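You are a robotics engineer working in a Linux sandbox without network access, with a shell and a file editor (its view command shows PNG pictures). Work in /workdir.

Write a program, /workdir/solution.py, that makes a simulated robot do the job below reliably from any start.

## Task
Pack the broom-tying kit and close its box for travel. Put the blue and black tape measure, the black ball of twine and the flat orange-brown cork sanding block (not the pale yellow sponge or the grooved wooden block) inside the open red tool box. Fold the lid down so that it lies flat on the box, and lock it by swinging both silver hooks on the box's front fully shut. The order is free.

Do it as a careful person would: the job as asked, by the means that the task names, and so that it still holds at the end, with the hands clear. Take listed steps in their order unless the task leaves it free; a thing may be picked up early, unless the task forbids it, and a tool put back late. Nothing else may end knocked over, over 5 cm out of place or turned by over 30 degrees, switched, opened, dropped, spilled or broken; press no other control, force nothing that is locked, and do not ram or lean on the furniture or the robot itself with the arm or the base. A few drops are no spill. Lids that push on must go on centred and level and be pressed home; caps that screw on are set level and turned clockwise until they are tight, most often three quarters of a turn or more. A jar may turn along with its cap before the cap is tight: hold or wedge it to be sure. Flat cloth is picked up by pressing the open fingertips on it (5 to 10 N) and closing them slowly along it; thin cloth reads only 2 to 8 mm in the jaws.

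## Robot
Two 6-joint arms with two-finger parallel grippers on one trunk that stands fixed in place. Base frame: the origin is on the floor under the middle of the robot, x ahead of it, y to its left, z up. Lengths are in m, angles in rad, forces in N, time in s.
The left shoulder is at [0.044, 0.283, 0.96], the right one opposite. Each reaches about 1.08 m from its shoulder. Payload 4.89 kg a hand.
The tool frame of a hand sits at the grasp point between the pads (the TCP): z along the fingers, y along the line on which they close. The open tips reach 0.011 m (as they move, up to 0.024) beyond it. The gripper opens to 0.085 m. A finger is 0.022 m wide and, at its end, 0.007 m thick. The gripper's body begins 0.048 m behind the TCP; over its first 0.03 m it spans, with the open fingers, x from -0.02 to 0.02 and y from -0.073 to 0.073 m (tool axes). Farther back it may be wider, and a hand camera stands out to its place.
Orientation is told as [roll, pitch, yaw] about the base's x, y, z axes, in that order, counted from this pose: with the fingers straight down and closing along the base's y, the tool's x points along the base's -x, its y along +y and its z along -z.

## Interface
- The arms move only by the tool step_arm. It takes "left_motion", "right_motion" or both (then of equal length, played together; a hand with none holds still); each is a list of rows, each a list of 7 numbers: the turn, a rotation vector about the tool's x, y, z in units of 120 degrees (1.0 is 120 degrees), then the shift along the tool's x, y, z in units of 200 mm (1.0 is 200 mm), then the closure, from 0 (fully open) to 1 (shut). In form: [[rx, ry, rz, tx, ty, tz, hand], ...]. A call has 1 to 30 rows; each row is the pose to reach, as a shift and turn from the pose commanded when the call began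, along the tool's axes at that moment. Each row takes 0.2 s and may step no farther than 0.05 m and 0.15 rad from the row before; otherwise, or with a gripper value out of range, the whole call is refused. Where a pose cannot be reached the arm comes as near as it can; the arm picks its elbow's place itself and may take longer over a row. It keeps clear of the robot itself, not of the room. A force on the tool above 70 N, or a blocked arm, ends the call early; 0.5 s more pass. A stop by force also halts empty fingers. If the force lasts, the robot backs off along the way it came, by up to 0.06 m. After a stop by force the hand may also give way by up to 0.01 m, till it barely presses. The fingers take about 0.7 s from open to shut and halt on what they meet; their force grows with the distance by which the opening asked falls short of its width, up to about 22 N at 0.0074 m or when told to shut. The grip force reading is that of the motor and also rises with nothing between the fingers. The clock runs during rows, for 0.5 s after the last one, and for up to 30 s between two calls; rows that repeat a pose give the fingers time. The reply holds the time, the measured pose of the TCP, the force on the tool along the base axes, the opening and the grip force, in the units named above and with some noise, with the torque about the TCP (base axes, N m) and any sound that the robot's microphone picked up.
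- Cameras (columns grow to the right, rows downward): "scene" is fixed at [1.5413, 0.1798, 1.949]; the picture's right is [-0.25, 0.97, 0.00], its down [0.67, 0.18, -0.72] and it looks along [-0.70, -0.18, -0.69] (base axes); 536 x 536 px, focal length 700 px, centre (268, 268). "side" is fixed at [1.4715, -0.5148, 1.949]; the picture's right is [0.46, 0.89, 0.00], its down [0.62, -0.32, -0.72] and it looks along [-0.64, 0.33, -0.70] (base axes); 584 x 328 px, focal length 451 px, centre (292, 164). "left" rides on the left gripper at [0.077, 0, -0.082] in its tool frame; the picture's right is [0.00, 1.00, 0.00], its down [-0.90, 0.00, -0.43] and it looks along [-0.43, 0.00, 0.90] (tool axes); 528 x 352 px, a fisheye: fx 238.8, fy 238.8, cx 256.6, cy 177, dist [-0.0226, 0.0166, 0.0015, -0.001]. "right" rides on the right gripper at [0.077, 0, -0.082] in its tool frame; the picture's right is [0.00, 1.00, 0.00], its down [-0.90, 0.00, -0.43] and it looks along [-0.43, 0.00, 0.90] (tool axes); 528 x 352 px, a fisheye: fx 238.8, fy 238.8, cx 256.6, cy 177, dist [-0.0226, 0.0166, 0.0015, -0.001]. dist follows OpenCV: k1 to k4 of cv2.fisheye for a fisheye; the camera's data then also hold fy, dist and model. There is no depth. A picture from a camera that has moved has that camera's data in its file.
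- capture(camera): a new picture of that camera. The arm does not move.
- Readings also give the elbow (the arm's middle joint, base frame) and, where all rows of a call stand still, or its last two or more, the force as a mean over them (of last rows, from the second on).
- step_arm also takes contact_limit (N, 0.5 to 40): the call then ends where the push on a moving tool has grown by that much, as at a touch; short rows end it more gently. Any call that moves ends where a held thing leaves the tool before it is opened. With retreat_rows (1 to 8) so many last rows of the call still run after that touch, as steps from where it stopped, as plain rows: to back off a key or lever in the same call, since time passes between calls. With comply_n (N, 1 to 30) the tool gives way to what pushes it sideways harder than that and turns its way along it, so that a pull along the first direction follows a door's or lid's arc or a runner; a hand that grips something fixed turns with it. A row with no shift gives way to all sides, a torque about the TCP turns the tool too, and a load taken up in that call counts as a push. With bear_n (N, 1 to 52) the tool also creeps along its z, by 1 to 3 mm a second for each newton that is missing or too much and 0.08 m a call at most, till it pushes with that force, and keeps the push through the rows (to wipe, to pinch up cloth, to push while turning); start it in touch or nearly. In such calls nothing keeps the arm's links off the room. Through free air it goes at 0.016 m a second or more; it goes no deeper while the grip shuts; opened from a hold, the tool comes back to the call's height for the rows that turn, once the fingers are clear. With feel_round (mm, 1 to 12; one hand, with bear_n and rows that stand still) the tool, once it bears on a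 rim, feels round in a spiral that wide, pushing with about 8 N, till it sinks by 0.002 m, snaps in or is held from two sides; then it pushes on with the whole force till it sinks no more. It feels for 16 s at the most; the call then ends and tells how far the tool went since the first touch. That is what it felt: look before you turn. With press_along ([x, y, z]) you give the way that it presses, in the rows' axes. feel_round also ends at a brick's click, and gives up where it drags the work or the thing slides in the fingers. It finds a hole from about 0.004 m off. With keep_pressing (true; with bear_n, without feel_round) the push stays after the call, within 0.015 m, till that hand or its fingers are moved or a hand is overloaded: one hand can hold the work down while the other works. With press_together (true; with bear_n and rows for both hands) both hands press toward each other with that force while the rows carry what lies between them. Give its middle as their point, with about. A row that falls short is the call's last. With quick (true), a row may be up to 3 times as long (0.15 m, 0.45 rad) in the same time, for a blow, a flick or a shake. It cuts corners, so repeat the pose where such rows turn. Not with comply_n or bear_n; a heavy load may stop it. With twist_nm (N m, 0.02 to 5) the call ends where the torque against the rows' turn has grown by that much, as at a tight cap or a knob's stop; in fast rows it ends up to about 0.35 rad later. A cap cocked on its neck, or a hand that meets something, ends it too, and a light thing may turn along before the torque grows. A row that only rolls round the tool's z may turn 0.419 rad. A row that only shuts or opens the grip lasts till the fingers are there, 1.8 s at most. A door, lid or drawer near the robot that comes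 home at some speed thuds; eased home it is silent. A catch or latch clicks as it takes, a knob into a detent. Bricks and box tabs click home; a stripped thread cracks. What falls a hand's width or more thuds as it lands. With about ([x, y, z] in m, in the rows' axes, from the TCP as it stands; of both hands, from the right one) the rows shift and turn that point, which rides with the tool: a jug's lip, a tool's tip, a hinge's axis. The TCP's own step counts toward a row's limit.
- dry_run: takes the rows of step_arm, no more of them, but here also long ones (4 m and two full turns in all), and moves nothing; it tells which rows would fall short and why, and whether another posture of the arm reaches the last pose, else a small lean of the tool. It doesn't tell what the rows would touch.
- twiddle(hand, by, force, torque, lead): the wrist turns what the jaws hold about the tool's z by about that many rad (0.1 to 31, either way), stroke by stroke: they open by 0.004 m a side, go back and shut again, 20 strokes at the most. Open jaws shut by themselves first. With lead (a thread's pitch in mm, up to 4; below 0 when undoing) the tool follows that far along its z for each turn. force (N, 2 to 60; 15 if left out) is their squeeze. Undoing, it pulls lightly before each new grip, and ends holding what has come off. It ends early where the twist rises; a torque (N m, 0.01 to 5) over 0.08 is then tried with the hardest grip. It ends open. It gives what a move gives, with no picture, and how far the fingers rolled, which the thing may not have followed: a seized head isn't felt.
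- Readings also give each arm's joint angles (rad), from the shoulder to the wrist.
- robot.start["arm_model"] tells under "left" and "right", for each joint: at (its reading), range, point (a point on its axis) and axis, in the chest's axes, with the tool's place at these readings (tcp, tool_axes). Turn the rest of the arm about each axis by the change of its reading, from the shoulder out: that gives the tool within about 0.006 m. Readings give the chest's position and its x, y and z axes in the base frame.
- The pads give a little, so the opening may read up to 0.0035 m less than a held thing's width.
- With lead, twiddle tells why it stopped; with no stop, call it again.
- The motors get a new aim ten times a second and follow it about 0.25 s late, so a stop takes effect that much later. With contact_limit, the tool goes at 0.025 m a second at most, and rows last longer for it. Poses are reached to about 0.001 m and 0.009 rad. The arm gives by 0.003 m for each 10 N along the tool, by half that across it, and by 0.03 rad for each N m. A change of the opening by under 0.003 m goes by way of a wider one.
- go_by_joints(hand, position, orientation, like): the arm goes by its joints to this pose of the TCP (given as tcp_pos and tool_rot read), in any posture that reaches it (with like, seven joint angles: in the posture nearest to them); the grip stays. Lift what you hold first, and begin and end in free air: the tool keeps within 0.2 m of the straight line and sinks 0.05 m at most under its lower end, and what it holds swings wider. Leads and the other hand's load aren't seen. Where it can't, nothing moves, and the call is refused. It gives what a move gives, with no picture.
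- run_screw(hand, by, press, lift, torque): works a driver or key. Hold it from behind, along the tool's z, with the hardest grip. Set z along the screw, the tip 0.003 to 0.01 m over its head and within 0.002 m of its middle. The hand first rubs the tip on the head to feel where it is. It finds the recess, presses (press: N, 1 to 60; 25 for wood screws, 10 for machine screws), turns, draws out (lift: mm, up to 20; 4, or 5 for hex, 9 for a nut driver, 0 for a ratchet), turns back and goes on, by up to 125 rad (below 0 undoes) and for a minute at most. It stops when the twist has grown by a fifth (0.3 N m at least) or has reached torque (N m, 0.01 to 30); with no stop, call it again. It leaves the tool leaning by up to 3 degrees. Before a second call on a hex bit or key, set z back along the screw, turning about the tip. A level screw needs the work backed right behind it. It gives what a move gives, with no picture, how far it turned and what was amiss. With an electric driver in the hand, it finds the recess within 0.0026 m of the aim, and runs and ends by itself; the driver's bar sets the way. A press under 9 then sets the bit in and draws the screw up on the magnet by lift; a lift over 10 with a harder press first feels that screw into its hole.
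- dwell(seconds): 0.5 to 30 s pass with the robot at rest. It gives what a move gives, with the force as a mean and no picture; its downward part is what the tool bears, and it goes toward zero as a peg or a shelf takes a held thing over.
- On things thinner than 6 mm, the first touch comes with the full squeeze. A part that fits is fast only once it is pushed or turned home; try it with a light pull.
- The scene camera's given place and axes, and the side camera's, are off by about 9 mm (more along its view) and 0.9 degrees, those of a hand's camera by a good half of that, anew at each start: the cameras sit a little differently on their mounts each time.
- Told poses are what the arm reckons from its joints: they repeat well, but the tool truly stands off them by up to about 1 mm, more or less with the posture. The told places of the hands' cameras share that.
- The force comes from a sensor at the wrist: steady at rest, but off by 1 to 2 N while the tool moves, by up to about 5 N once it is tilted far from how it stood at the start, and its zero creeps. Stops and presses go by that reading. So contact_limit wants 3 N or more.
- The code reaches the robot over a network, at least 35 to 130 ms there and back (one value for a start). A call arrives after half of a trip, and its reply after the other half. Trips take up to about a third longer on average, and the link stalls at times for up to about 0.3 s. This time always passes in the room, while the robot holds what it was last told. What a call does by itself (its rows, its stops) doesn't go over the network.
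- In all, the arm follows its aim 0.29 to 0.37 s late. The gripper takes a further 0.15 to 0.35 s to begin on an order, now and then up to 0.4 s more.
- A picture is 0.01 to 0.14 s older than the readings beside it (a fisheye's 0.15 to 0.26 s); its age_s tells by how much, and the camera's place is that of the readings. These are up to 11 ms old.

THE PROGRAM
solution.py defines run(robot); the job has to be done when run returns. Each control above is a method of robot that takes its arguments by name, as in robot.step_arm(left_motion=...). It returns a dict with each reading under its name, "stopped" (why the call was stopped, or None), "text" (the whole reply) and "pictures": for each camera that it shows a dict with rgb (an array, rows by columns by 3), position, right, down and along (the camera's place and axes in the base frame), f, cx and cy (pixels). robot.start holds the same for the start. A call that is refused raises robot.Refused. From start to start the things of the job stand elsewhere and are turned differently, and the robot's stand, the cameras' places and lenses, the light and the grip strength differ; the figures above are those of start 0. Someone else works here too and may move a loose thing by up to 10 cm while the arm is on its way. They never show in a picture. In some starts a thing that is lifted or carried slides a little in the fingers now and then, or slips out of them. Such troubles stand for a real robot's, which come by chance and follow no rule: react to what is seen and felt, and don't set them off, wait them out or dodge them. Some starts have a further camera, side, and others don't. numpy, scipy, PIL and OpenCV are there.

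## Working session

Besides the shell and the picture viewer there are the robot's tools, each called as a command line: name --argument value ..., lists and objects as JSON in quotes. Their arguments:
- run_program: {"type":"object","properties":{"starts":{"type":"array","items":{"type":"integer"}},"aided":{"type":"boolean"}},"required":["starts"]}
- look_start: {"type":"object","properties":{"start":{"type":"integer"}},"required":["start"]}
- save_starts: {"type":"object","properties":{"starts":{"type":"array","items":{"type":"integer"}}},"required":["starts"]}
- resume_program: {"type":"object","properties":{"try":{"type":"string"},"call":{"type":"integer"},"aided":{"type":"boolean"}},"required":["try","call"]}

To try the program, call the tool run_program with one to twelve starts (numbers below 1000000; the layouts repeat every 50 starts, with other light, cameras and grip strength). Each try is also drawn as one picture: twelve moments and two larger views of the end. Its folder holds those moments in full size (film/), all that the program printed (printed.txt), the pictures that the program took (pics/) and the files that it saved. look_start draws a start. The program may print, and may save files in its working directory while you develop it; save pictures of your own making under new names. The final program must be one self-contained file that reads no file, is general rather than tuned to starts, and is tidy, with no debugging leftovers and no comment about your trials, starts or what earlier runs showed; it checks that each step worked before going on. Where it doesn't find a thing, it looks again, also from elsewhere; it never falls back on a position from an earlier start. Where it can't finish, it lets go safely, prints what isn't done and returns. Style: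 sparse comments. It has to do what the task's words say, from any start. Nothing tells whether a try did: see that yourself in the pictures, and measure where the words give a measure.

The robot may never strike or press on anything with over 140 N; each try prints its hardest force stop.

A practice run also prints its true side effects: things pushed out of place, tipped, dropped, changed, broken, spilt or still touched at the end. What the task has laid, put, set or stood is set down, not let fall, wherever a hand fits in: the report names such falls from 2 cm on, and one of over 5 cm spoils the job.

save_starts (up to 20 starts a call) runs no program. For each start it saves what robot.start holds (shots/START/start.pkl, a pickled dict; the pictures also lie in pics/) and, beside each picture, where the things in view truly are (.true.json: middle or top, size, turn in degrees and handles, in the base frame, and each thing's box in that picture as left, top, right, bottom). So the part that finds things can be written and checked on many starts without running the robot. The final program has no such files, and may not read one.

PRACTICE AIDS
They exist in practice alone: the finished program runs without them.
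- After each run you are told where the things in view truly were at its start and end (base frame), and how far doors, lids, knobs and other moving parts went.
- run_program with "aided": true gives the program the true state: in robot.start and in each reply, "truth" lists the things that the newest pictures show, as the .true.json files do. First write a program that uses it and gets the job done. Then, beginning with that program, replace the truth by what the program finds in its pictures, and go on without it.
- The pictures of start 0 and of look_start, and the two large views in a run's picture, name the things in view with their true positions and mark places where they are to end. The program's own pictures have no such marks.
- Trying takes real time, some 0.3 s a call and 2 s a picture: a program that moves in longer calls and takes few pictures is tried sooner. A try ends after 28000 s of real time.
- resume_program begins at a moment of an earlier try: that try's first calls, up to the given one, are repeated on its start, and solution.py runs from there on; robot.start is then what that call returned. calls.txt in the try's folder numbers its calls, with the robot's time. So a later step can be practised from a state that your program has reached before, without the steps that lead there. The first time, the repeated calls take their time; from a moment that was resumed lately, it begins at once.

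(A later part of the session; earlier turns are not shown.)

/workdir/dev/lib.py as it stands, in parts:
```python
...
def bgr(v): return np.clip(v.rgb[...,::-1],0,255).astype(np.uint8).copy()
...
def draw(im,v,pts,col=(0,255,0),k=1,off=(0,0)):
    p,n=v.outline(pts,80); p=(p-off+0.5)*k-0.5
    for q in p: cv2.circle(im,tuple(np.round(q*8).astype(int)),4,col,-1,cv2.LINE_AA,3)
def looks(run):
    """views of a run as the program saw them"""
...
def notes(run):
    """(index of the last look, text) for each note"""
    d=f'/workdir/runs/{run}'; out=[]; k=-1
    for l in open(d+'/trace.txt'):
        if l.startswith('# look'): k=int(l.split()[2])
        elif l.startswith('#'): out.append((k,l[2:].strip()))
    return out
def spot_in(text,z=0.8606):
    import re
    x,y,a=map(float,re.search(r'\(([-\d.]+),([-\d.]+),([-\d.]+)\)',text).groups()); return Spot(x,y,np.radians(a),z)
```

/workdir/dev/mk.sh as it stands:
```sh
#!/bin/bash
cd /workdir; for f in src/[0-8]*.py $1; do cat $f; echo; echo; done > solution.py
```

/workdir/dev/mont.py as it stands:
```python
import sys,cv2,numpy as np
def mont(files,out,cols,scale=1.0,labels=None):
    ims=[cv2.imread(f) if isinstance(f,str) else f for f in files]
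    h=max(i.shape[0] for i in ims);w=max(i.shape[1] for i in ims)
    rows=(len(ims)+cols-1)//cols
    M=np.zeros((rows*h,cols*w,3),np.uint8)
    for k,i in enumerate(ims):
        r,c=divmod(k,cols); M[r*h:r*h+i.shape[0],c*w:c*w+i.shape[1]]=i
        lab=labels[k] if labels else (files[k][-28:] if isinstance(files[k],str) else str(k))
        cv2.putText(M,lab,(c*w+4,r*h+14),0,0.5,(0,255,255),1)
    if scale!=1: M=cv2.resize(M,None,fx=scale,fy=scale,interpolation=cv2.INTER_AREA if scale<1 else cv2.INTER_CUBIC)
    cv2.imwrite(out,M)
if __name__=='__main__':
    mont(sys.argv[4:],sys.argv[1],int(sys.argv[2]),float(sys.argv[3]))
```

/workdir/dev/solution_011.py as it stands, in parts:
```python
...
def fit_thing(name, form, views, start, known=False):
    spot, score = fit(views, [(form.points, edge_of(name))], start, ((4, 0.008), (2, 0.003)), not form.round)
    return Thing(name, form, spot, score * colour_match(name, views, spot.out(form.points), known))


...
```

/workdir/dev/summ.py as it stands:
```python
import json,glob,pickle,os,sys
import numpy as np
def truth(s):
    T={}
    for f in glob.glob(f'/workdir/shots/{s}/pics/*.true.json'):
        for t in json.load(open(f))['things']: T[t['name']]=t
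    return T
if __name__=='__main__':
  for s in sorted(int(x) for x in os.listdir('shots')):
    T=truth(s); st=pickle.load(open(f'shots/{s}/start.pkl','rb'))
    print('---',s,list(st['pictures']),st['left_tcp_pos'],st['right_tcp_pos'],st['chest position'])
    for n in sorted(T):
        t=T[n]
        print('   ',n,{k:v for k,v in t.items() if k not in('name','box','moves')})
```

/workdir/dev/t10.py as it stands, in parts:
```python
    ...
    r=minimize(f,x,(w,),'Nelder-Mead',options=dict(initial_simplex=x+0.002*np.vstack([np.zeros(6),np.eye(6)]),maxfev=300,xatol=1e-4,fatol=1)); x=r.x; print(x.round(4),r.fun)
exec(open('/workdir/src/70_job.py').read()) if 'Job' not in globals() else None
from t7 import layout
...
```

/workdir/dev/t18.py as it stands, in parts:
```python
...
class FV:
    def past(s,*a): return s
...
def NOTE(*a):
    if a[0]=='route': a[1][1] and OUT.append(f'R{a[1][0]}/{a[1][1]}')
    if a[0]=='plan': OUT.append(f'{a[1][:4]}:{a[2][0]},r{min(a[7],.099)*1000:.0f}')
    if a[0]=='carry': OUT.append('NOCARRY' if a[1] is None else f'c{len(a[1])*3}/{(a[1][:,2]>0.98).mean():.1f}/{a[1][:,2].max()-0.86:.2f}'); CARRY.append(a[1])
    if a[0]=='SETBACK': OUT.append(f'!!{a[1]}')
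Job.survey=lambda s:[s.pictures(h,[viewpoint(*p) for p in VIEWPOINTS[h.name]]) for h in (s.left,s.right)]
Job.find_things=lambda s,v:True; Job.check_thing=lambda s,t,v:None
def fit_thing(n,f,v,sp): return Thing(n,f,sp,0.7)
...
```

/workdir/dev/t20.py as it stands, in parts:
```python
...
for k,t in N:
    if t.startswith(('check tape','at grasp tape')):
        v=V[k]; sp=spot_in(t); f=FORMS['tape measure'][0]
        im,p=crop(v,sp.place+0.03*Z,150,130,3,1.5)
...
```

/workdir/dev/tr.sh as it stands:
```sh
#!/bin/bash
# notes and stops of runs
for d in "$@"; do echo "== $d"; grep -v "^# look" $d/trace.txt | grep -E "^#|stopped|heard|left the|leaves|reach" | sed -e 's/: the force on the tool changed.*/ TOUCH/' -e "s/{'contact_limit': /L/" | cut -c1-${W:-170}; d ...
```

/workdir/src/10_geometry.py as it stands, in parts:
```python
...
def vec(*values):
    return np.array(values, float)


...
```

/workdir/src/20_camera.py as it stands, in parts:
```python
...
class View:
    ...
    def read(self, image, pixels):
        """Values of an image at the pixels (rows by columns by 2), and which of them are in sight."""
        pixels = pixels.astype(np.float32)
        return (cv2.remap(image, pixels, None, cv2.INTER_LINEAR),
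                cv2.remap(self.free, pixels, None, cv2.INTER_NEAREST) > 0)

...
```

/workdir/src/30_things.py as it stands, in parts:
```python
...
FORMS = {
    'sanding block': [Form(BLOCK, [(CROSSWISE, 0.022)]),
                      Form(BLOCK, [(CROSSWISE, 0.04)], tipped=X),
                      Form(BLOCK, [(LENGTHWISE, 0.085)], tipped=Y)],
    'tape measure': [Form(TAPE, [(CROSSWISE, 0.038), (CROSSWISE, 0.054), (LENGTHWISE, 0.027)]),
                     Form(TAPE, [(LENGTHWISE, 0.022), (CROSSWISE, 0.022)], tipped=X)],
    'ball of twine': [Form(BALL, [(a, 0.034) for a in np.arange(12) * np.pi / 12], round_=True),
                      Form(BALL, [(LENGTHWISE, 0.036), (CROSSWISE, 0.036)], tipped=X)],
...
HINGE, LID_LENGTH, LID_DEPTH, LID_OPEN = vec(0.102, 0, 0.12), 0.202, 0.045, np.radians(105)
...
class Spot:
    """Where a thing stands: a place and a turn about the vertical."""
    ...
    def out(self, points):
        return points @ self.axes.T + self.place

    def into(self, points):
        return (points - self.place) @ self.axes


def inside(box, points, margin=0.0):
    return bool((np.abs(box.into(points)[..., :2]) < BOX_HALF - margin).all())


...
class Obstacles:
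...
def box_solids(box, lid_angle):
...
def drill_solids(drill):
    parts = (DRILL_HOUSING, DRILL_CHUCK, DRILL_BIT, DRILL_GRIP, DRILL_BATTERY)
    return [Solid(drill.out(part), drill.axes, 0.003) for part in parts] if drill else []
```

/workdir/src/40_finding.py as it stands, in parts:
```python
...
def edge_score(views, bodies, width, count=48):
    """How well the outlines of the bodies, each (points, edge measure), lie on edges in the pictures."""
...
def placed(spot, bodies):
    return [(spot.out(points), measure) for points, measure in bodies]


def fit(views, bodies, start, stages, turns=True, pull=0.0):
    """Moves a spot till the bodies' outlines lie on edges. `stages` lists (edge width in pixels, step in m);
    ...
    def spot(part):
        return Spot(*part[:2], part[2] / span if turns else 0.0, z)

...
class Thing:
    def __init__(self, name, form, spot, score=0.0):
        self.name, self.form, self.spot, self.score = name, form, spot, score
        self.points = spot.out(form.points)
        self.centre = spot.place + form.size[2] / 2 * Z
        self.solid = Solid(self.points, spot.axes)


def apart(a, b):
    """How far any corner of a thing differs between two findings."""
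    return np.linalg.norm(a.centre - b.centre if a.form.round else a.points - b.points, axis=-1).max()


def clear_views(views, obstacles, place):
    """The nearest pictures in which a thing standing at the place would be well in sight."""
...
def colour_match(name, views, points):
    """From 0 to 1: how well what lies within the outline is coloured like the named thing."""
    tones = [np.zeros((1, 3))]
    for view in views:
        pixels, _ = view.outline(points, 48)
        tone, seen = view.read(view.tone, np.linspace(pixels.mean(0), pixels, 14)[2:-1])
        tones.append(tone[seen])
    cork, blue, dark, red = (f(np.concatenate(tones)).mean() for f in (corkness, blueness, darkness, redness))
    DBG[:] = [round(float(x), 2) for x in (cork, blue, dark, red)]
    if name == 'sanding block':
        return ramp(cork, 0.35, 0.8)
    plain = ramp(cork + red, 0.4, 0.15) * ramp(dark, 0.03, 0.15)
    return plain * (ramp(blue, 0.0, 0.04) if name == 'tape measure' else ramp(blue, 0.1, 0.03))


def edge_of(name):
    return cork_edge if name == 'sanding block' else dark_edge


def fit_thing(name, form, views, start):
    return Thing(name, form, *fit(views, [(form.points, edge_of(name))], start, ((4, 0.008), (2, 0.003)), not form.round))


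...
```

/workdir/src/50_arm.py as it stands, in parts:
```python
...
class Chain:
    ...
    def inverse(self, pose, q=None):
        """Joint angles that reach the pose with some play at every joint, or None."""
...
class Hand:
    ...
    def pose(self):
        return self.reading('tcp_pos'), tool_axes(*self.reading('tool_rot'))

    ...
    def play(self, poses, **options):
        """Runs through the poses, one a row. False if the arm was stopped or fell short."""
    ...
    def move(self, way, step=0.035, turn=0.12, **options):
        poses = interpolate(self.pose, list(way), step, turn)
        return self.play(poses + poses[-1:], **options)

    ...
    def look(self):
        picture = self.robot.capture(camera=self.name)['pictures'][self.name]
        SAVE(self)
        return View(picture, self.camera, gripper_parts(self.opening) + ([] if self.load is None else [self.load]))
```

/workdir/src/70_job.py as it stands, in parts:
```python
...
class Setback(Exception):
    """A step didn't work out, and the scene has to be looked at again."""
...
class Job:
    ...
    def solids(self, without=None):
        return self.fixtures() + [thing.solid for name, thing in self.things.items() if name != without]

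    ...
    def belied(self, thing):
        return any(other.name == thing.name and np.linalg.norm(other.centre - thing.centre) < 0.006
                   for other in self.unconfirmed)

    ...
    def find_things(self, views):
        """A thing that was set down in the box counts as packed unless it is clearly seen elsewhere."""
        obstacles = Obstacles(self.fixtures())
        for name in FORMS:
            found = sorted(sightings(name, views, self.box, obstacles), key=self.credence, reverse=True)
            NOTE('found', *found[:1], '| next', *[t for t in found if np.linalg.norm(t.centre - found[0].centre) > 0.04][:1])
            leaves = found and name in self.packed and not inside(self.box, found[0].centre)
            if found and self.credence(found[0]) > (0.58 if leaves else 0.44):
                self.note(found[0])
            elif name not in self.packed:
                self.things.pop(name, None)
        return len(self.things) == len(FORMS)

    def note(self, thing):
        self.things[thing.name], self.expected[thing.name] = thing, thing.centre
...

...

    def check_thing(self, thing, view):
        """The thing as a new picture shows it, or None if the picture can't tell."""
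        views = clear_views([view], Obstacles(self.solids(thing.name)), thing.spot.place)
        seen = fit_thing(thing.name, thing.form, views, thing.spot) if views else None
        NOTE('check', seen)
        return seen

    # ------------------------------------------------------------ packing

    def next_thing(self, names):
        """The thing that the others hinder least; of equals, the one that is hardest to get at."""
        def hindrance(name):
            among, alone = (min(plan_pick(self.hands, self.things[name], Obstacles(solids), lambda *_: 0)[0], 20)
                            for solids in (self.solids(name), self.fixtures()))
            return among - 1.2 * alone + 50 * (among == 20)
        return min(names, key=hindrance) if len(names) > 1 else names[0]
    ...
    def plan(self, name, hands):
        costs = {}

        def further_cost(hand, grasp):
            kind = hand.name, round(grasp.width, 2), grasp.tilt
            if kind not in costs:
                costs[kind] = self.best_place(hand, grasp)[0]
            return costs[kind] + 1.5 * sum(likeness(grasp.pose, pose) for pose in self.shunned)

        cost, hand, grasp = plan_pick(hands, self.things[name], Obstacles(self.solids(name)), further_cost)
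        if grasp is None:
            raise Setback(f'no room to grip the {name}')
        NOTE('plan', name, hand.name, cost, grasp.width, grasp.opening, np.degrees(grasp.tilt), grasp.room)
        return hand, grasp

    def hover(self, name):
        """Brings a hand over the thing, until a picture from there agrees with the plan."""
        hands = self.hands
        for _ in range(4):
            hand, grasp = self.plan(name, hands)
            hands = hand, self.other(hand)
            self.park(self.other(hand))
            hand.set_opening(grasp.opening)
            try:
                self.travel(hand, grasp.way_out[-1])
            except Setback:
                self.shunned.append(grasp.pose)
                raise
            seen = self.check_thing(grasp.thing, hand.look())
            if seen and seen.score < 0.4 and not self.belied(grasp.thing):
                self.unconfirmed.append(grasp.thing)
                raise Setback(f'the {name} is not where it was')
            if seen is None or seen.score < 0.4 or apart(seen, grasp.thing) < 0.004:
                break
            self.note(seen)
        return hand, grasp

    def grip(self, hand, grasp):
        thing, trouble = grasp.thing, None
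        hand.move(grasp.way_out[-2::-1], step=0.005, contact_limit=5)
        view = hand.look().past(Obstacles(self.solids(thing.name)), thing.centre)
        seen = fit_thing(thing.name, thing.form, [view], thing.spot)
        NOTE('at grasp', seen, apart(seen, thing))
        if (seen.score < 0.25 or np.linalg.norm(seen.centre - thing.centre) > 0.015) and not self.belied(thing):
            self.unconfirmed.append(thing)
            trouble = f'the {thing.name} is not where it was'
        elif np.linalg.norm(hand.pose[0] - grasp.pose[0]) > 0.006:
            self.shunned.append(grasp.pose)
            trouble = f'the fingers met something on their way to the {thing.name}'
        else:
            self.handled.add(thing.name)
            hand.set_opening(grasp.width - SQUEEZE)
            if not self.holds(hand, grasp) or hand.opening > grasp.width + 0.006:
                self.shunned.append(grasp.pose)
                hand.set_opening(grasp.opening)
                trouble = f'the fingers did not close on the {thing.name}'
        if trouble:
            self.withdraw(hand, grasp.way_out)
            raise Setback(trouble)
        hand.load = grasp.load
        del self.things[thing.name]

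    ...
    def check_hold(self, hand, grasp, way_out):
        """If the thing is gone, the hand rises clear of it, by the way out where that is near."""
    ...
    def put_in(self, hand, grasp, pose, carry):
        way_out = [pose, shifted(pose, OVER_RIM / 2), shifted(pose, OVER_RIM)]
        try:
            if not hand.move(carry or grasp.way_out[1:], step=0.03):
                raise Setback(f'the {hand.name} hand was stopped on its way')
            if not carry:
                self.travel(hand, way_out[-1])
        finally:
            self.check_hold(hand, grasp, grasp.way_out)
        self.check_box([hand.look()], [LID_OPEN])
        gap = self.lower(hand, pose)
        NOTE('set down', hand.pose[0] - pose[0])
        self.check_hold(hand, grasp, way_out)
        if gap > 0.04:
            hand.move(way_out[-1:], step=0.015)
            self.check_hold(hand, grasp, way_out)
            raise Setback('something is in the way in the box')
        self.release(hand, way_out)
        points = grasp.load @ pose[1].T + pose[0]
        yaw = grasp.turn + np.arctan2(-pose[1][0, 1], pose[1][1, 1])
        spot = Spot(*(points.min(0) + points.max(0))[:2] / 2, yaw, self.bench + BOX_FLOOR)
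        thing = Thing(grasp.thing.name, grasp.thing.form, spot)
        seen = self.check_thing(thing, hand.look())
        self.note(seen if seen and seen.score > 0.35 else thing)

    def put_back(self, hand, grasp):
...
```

View /workdir/view/a.png

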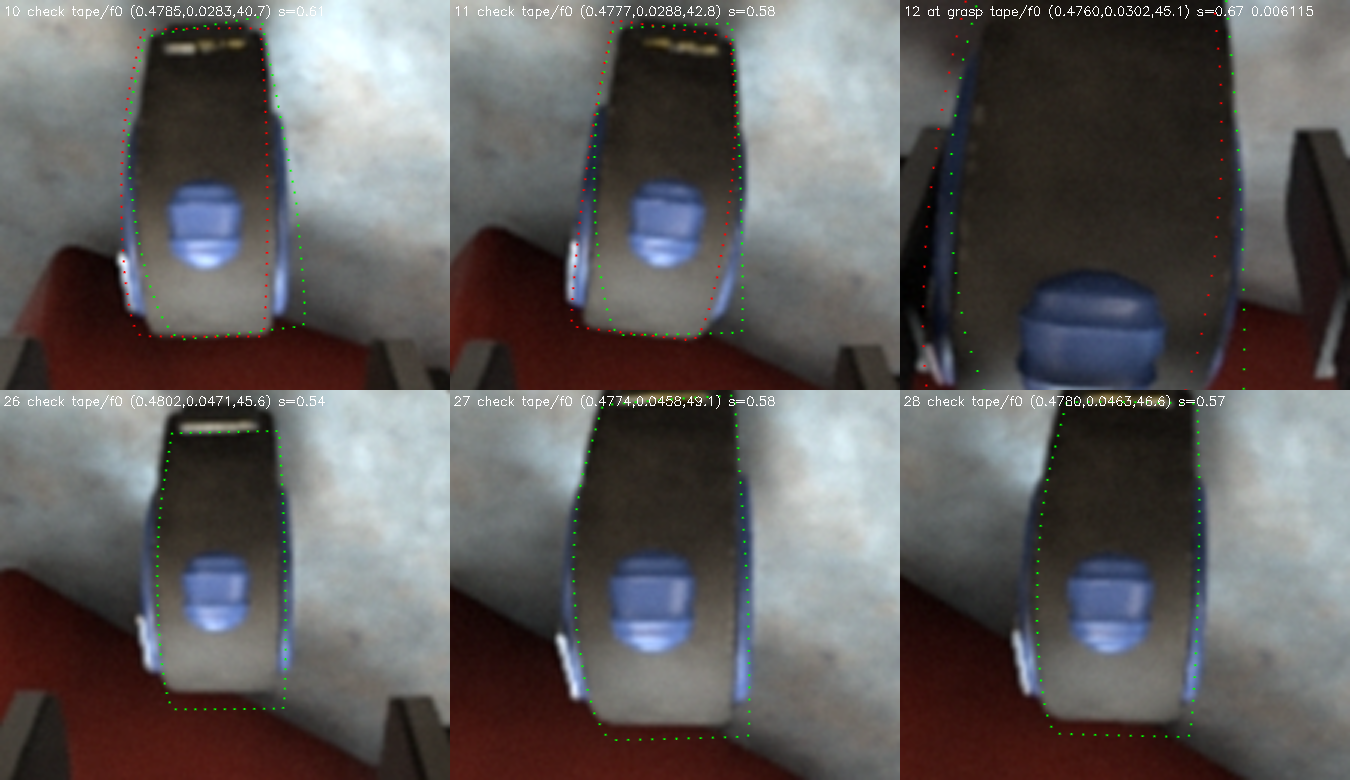

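```bash
cd /workdir/dev; export OMP_NUM_THREADS=1 OPENBLAS_NUM_THREADS=1; cat > t21.py <<'EOF'
from lib import *
import re
NM={'tape':'tape measure','sand':'sanding block','ball':'ball of twine'}
def thing_in(t,z=0.8606):
    m=re.search(r'(tape|sand|ball)/f(\d)',t); n=NM[m.group(1)]
    return Thing(n,FORMS[n][int(m.group(2))],spot_in(t[m.end():],z))
for run in sorted(os.path.basename(p) for p in glob.glob('../runs/01[012]_*')):
    V=looks(run); T={}; box=drill=None; planned=None
    for k,t in notes(run):
        if t.startswith('box ('): box=spot_in(t)
        if t.startswith('drill ('): drill=spot_in(t)
        if t.startswith('found ') and '/f' in t.split('|')[0]: th=thing_in(t); T[th.name]=th
        if t.startswith('plan '): planned=NM[t.split()[1][:4]]
        if t.startswith('carry') : pass
        if t.startswith('set down'): T.pop(planned,None); planned=None
        if t.startswith(('check ','at grasp')) and planned and '/f' in t:
            th=T[planned]; ob=Obstacles(box_solids(box,LID_OPEN)+drill_solids(drill)+[o.solid for n,o in T.items() if n!=planned])
            v=V[k].past(ob,th.centre); b=[(th.form.points,edge_of(th.name))]
            s0=[edge_score([v],placed(th.spot,b),w) for w in (2,4)]
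            f=fit_thing(th.name,th.form,[v],th.spot)
            p=Thing(th.name,th.form,*fit([v],b,th.spot,((4,0.008),(2,0.003)),not th.form.round,pull=2000))
            print(run[2:],k,t[:5],planned[:4],'prior',np.round(s0,2),'fit %.2f gain %.2f apart %.1f yaw %.0f'%(f.score,f.score-s0[0],apart(f,th)*1000,np.degrees(f.spot.yaw-th.spot.yaw)*(not th.form.round)),'c %.1f'%(1000*np.linalg.norm(f.centre-th.centre)),flush=True)
EOF
python t21.py > t21.txt; awk '$0!~/apart [0-3]\./' t21.txt; wc -l t21.txt; python - <<'EOF'
import re,numpy as np
for kind in ('check','at gr'):
  for n in ('tape','sand','ball'):
    L=[l for l in open('t21.txt') if kind in l and n in l]
    a=np.array([[float(x) for x in re.search(r'\[ *([-\d.]+) +([-\d.]+) *\] fit ([-\d.]+) gain ([-\d.]+) apart ([\d.]+)',l).groups()] for l in L])
    print(kind,n,len(a),np.percentile(a,[0,10,50,90,100],axis=0).T.round(2).tolist())
EOF
```

```text
0_start0 86 check ball prior [0.56 0.65] fit 0.61 gain 0.05 apart 5.1 yaw 0 c 5.1
0_start0 87 check ball prior [0.57 0.63] fit 0.62 gain 0.05 apart 5.1 yaw 0 c 5.1
0_start4 30 check ball prior [0.6  0.64] fit 0.65 gain 0.05 apart 5.5 yaw 0 c 5.5
0_start4 31 check ball prior [0.56 0.64] fit 0.65 gain 0.09 apart 4.8 yaw 0 c 4.8
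0_start5 30 check ball prior [0.58 0.65] fit 0.65 gain 0.06 apart 6.4 yaw -3 c 4.0
0_start5 31 check ball prior [0.61 0.66] fit 0.65 gain 0.04 apart 4.9 yaw -2 c 3.0
0_start5 45 check ball prior [0.55 0.64] fit 0.61 gain 0.06 apart 4.2 yaw 0 c 4.2
0_start5 46 check ball prior [0.55 0.62] fit 0.61 gain 0.07 apart 4.8 yaw 0 c 4.8
1_start10 15 at gr sand prior [0.52 0.6 ] fit 0.61 gain 0.09 apart 4.9 yaw 1 c 3.7
1_start11 26 at gr tape prior [0.15 0.19] fit 0.44 gain 0.29 apart 4.9 yaw 1 c 4.1
1_start11 49 at gr ball prior [0.43 0.49] fit 0.47 gain 0.04 apart 6.5 yaw 0 c 6.5
1_start12 18 check ball prior [0.58 0.6 ] fit 0.60 gain 0.02 apart 4.6 yaw 0 c 4.6
1_start12 19 at gr ball prior [0.17 0.39] fit 0.44 gain 0.27 apart 5.3 yaw 0 c 5.3
1_start13 10 check tape prior [0.48 0.43] fit 0.56 gain 0.08 apart 5.8 yaw 3 c 3.7
1_start13 19 at gr ball prior [0.12 0.42] fit 0.46 gain 0.34 apart 11.4 yaw 0 c 11.4
1_start14 15 at gr tape prior [0.55 0.62] fit 0.64 gain 0.10 apart 9.2 yaw 6 c 5.2
1_start14 19 at gr sand prior [0.49 0.62] fit 0.65 gain 0.16 apart 5.5 yaw 2 c 3.7
1_start14 35 at gr sand prior [0.46 0.64] fit 0.65 gain 0.19 apart 8.4 yaw 3 c 5.1
1_start7 15 at gr tape prior [0.45 0.59] fit 0.59 gain 0.15 apart 4.0 yaw -3 c 2.3
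1_start7 19 at gr ball prior [0.2  0.46] fit 0.49 gain 0.29 apart 4.9 yaw 0 c 4.9
1_start8 15 at gr tape prior [0.56 0.57] fit 0.58 gain 0.02 apart 6.8 yaw 6 c 2.8
1_start8 18 check ball prior [0.52 0.56] fit 0.66 gain 0.14 apart 4.1 yaw 0 c 4.1
1_start9 10 check tape prior [0.54 0.54] fit 0.57 gain 0.03 apart 7.6 yaw 5 c 4.1
1_start9 11 at gr tape prior [0.63 0.63] fit 0.55 gain -0.08 apart 10.4 yaw -5 c 8.2
1_start9 25 check tape prior [0.62 0.56] fit 0.56 gain -0.06 apart 8.4 yaw 5 c 6.0
1_start9 26 check tape prior [0.54 0.57] fit 0.60 gain 0.05 apart 5.8 yaw -0 c 5.7
1_start9 27 check tape prior [0.45 0.53] fit 0.52 gain 0.07 apart 8.3 yaw 3 c 7.1
1_start9 28 at gr tape prior [0.61 0.42] fit 0.55 gain -0.05 apart 7.4 yaw -1 c 7.2
1_start9 32 at gr sand prior [0.03 0.06] fit 0.12 gain 0.10 apart 15.0 yaw 2 c 13.1
1_start9 50 check ball prior [0.56 0.63] fit 0.61 gain 0.05 apart 5.2 yaw 0 c 5.2
1_start9 51 check ball prior [0.56 0.62] fit 0.60 gain 0.04 apart 5.8 yaw 0 c 5.8
1_start9 52 at gr ball prior [0.45 0.35] fit 0.37 gain -0.07 apart 4.8 yaw 0 c 4.8
1_start9 66 check ball prior [0.61 0.64] fit 0.62 gain 0.01 apart 4.0 yaw 4 c 0.9
1_start9 67 at gr ball prior [0.3  0.46] fit 0.50 gain 0.20 apart 9.7 yaw 6 c 5.0
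1_start9 106 check ball prior [ 0.02 -0.  ] fit 0.21 gain 0.19 apart 11.6 yaw 7 c 6.3
1_start9 120 check ball prior [0.23 0.14] fit 0.38 gain 0.15 apart 16.1 yaw 0 c 16.1
2_start11 11 at gr tape prior [0.63 0.6 ] fit 0.63 gain -0.00 apart 4.5 yaw 3 c 2.4
2_start11 15 at gr sand prior [0.61 0.63] fit 0.62 gain 0.00 apart 4.2 yaw 2 c 2.7
2_start15 19 at gr ball prior [0.28 0.4 ] fit 0.41 gain 0.13 apart 4.7 yaw 0 c 4.7
2_start19 10 check tape prior [0.57 0.63] fit 0.63 gain 0.05 apart 4.8 yaw -2 c 3.2
2_start19 11 check tape prior [0.55 0.63] fit 0.57 gain 0.02 apart 4.7 yaw -2 c 3.3
2_start19 15 check ball prior [0.31 0.33] fit 0.52 gain 0.21 apart 6.3 yaw 0 c 6.3
2_start19 16 check ball prior [0.34 0.36] fit 0.24 gain -0.09 apart 11.3 yaw 0 c 11.3
2_start19 17 at gr ball prior [0.21 0.24] fit 0.23 gain 0.01 apart 13.6 yaw 0 c 13.6
2_start5 18 check ball prior [0.59 0.63] fit 0.63 gain 0.03 apart 4.1 yaw 0 c 4.1
2_start6 15 at gr tape prior [0.56 0.57] fit 0.58 gain 0.03 apart 5.9 yaw 5 c 2.9
2_start6 19 at gr ball prior [0.37 0.55] fit 0.48 gain 0.12 apart 6.1 yaw 0 c 6.1
2_start9 10 check tape prior [0.54 0.54] fit 0.61 gain 0.07 apart 12.6 yaw 11 c 5.3
2_start9 12 at gr tape prior [0.66 0.61] fit 0.67 gain 0.01 apart 8.2 yaw 7 c 3.6
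2_start9 26 check tape prior [0.48 0.43] fit 0.54 gain 0.06 apart 9.2 yaw 2 c 8.5
2_start9 27 check tape prior [0.53 0.58] fit 0.57 gain 0.03 apart 9.9 yaw 9 c 4.0
2_start9 28 check tape prior [0.53 0.56] fit 0.56 gain 0.03 apart 7.4 yaw 6 c 3.4
2_start9 29 at gr tape prior [0.6  0.65] fit 0.68 gain 0.09 apart 5.7 yaw 4 c 2.9
2_start9 36 check ball prior [0.05 0.01] fit 0.20 gain 0.15 apart 28.0 yaw 0 c 28.0
136 t21.txt
check tape 30 [[0.45, 0.52, 0.6, 0.68, 0.71], [0.43, 0.49, 0.57, 0.69, 0.72], [0.52, 0.56, 0.62, 0.69, 0.71], [-0.06, 0.0, 0.02, 0.06, 0.08], [0.4, 1.27, 2.65, 8.48, 12.6]]
check sand 24 [[0.64, 0.66, 0.69, 0.71, 0.71], [0.69, 0.7, 0.7, 0.72, 0.72], [0.68, 0.68, 0.7, 0.71, 0.72], [0.0, 0.0, 0.01, 0.04, 0.07], [0.6, 0.7, 1.35, 2.64, 3.2]]
check ball 33 [[0.02, 0.32, 0.57, 0.61, 0.66], [0.0, 0.34, 0.63, 0.66, 0.68], [0.2, 0.41, 0.62, 0.66, 0.67], [-0.09, 0.01, 0.05, 0.15, 0.21], [1.3, 1.54, 4.1, 10.32, 28.0]]
at gr tape 17 [[0.15, 0.51, 0.6, 0.64, 0.66], [0.19, 0.51, 0.6, 0.64, 0.65], [0.44, 0.55, 0.63, 0.66, 0.68], [-0.08, -0.02, 0.02, 0.12, 0.29], [0.9, 1.64, 4.5, 8.6, 10.4]]
at gr sand 17 [[0.03, 0.48, 0.6, 0.65, 0.66], [0.06, 0.61, 0.64, 0.66, 0.67], [0.12, 0.62, 0.65, 0.67, 0.68], [0.0, 0.01, 0.04, 0.15, 0.19], [1.3, 1.86, 3.0, 6.66, 15.0]]
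at gr ball 15 [[0.12, 0.18, 0.37, 0.47, 0.55], [0.24, 0.37, 0.48, 0.55, 0.56], [0.23, 0.39, 0.49, 0.56, 0.57], [-0.07, 0.01, 0.12, 0.28, 0.34], [1.4, 1.8, 4.8, 10.72, 13.6]]
```

```bash
cd /workdir/dev; export OMP_NUM_THREADS=1 OPENBLAS_NUM_THREADS=1; W=150 ./tr.sh ../runs/012_start19 | sed -n 1,32p; cat > t20.py <<'EOF'
from lib import *
run='012_start19'; V=looks(run); N=notes(run); ims=[]
for k,t in N:
    if t.startswith(('check ball','at grasp ball')) and len(ims)<3:
        v=V[k]; sp=spot_in(t); f=FORMS['ball of twine'][0]
        im=np.clip(bgr(v)*1.4,0,255).astype(np.uint8)
        draw(im,v,sp.out(f.points),(0,255,0))
        draw(im,v,Spot(0.613,-0.474,0,0.8606).out(f.points),(0,0,255))
        cv2.putText(im,f'{k} {t[:60]}',(3,15),0,0.42,(255,255,255)); ims.append(im)
cv2.imwrite('../view/a.png',np.hstack(ims[:3]))
EOF
python t20.py
```

```text
== ../runs/012_start19
# calibrated 0.8604 1466
# box (0.6524,0.1512,-0.1) 0.3391 1.833
# drill (0.7163,-0.3813,82.6) [np.float64(0.4704956091757136)]
# found sand/f0 (0.4445,-0.0335,136.8) s=0.75 | next sand/f0 (0.7100,0.5837,93.5) s=0.33
# found tape/f0 (0.7460,-0.1143,73.9) s=0.77 | next
# found ball/f0 (0.6119,-0.4747,0.0) s=0.67 | next ball/f0 (0.7105,-0.8310,0.0) s=0.22
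# plan tape measure right 2.102 0.032 0.06462 0 0.008972
# route [0.02, 0.12, (0, 0.35)]
# check tape/f0 (0.7490,-0.1131,71.6) s=0.63
# plan tape measure right 1.966 0.032 0.06462 0 0.00992
# check tape/f0 (0.7492,-0.1133,71.8) s=0.57
# carry [[0.7508, -0.1201, 0.9115], [0.7384, -0.1127, 0.9528], [0.7109, -0.0884, 1.0437], [0.6819, -0.0487, 1.0443], [0.6573, -0.0075, 1.0519], [0.639
# at grasp tape/f0 (0.7455,-0.1147,73.0) s=0.66 0.004778
# box check (0.6492,0.1463,-0.1) 0.3265 1.833
    128.6 r [0.6222, 0.2111, 0.9031] [0.002, 0.002, 3.14] F [-0.9, 0.4, -0.8] w 0.0319 23.5 L3.5} stopped in row 18 (right hand) TOUCH
# set down [-0.0003, -0.0002, 0.0007]
# check tape/f0 (0.6252,0.2108,180.6) s=0.57
# plan ball of twine right 0.1889 0.0755 0.085 -7 0.03385
# check ball/f0 (0.6094,-0.4801,0.0) s=0.52
# plan ball of twine right 0.1155 0.0755 0.085 0 0.02612
# check ball/f0 (0.6090,-0.4791,0.0) s=0.50
# carry [[0.6094, -0.4801, 0.9094], [0.5921, -0.4496, 0.9294], [0.5671, -0.404, 0.9294], [0.5445, -0.3585, 0.9294], [0.5256, -0.3133, 0.9294], [0.5114
# at grasp ball/f0 (0.6101,-0.4797,0.0) s=0.41 0.0008489
# box check (0.6516,0.1544,-0.5) 0.2655 1.833
    183.8 r [0.6528, 0.1316, 0.8986] [0.0, -0.002, 1.18] F [-0.1, 1.1, 0.5] w 0.0724 20.9 L3.5} stopped in row 18 (right hand) TOUCH
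# set down [0.0004, 0.0004, 0.0002]
# check ball/f0 (0.6539,0.1400,0.0) s=0.57
# plan sanding block right 0.6821 0.062 0.085 0 0.02691
# check sand/f0 (0.4445,-0.0360,136.7) s=0.69
# carry [[0.4445, -0.0335, 0.8989], [0.4539, -0.0305, 1.0025], [0.4681, -0.0261, 1.0163], [0.4823, -0.0217, 1.0367], [0.4964, -0.0173, 1.0485], [0.510
# at grasp sand/f0 (0.4430,-0.0352,137.5) s=0.66 0.00307
```

View /workdir/view/a.png

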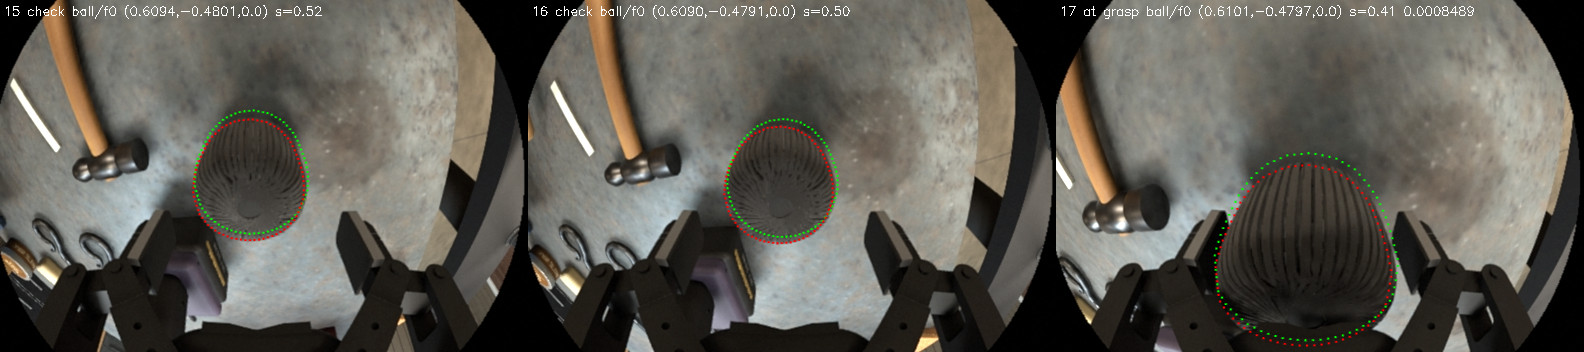

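```bash
cd /workdir; python - <<'EOF'
import re
p='src/40_finding.py'; s=open(p).read()
s=s.replace("""    def __init__(self, name, form, spot, score=0.0):
        self.name, self.form, self.spot, self.score = name, form, spot, score
""","""    def __init__(self, name, form, spot, score=0.0, views=()):
        self.name, self.form, self.spot, self.score, self.views = name, form, spot, score, list(views)
""")
s=s.replace("""    return Thing(name, form, *fit(views, [(form.points, edge_of(name))], start, ((4, 0.008), (2, 0.003)), not form.round))
""","""    spot, score = fit(views, [(form.points, edge_of(name))], start, ((4, 0.008), (2, 0.003)), not form.round)
    return Thing(name, form, spot, score, views)
""")
open(p,'w').write(s)
p='src/70_job.py'; s=open(p).read()
a=s.index("    def check_thing("); b=s.index("    # ------------------------------------------------------------ packing")
s=s[:a]+'''    def close_up(self, hand, thing):
        """A list with a new picture, if the thing's place is well in sight in it."""
        return clear_views([hand.look()], Obstacles(self.solids(thing.name)), thing.spot.place)

    def gone(self, thing, views, least_score, most_shift):
        """Whether the pictures belie the thing's place. A place that is found again after that is believed."""
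        seen = fit_thing(thing.name, thing.form, views, thing.spot)
        NOTE('check', seen, np.linalg.norm(seen.centre - thing.centre))
        if self.belied(thing) or seen.score > least_score and np.linalg.norm(seen.centre - thing.centre) < most_shift:
            return False
        self.unconfirmed.append(thing)
        return True

'''+s[b:]
a=s.index("            seen = self.check_thing(grasp.thing, hand.look())"); b=s.index("        return hand, grasp\n\n    def grip")
s=s[:a]+'''            thing = grasp.thing
            views = self.close_up(hand, thing)
            if views and self.gone(thing, views, 0.38, 0.011):
                raise Setback(f'the {name} is not where it was')
            seen = fit_thing(name, thing.form, thing.views + views, thing.spot) if views else thing
            NOTE('joint', seen, apart(seen, thing))
            if apart(seen, thing) < 0.004:
                break
            self.note(seen)
'''+s[b:]
a=s.index("        seen = fit_thing(thing.name, thing.form, [view], thing.spot)"); b=s.index("            trouble = f'the {thing.name} is not where it was'")
s=s[:a]+"        if self.gone(thing, [view], 0.22, 0.016):\n"+s[b:]
s=s.replace("""        seen = self.check_thing(thing, hand.look())
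        self.note(seen if seen and seen.score > 0.35 else thing)
""","""        views = self.close_up(hand, thing)
        seen = fit_thing(thing.name, thing.form, views, spot) if views else thing
        NOTE('placed', thing, seen)
        self.note(seen if seen.score > 0.35 else thing)
""")
open(p,'w').write(s)
p='dev/t18.py'; s=open(p).read()
s=s.replace("Job.check_thing=lambda s,t,v:None","Job.close_up=lambda s,h,t:[]")
open(p,'w').write(s)
EOF
cat > dev/drop.py <<'EOF'
_put=Job.put_in
_dropped={}
def put_in(self,hand,grasp,pose,carry):
    name=grasp.thing.name
    rng=np.random.default_rng(int(abs(self.hands[0].robot.start['left_tcp_pos'][0])*1e6)+len(_dropped))
    if name in _dropped or not carry: return _put(self,hand,grasp,pose,carry)
    _dropped[name]=1
    rim=next(i for i,p in enumerate(carry) if inside(self.box,p[0]))
    way=carry[:int(rng.integers(rim-3,len(carry)))+1]
    others=[t for n,t in self.things.items() if n in self.packed]
    if others and rng.random()<0.6:
        c=others[-1].centre+rng.normal(0,0.015,3); goal=(vec(*c[:2],carry[-1][0][2]),carry[-1][1])
        if hand.chain.inverse(goal) is not None: way=carry+[goal]
    hand.move(way[:-1],step=0.03)
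    c=hand.closure; hand.closure=0.0; hand.move(way[-1:]*3,step=0.03); hand.closure=c; hand.play([hand.pose]*4)
    NOTE('DROPPED',name,self.box.into(hand.pose[0]))
    self.check_hold(hand,grasp,grasp.way_out)
Job.put_in=put_in
EOF
cd dev; export OMP_NUM_THREADS=1 OPENBLAS_NUM_THREADS=1; python t18.py 1 16; cd ..; dev/mk.sh dev/drop.py
```

```text
1 sand:l,r29 c27/0.7/0.19 tape:r,r72 c54/0.3/0.20 ball:r,r65 c24/0.5/0.19 8
16 sand:r,r78 c39/0.8/0.19 tape:r,r25 c33/0.6/0.19 ball:r,r47 c33/0.4/0.19 6
```

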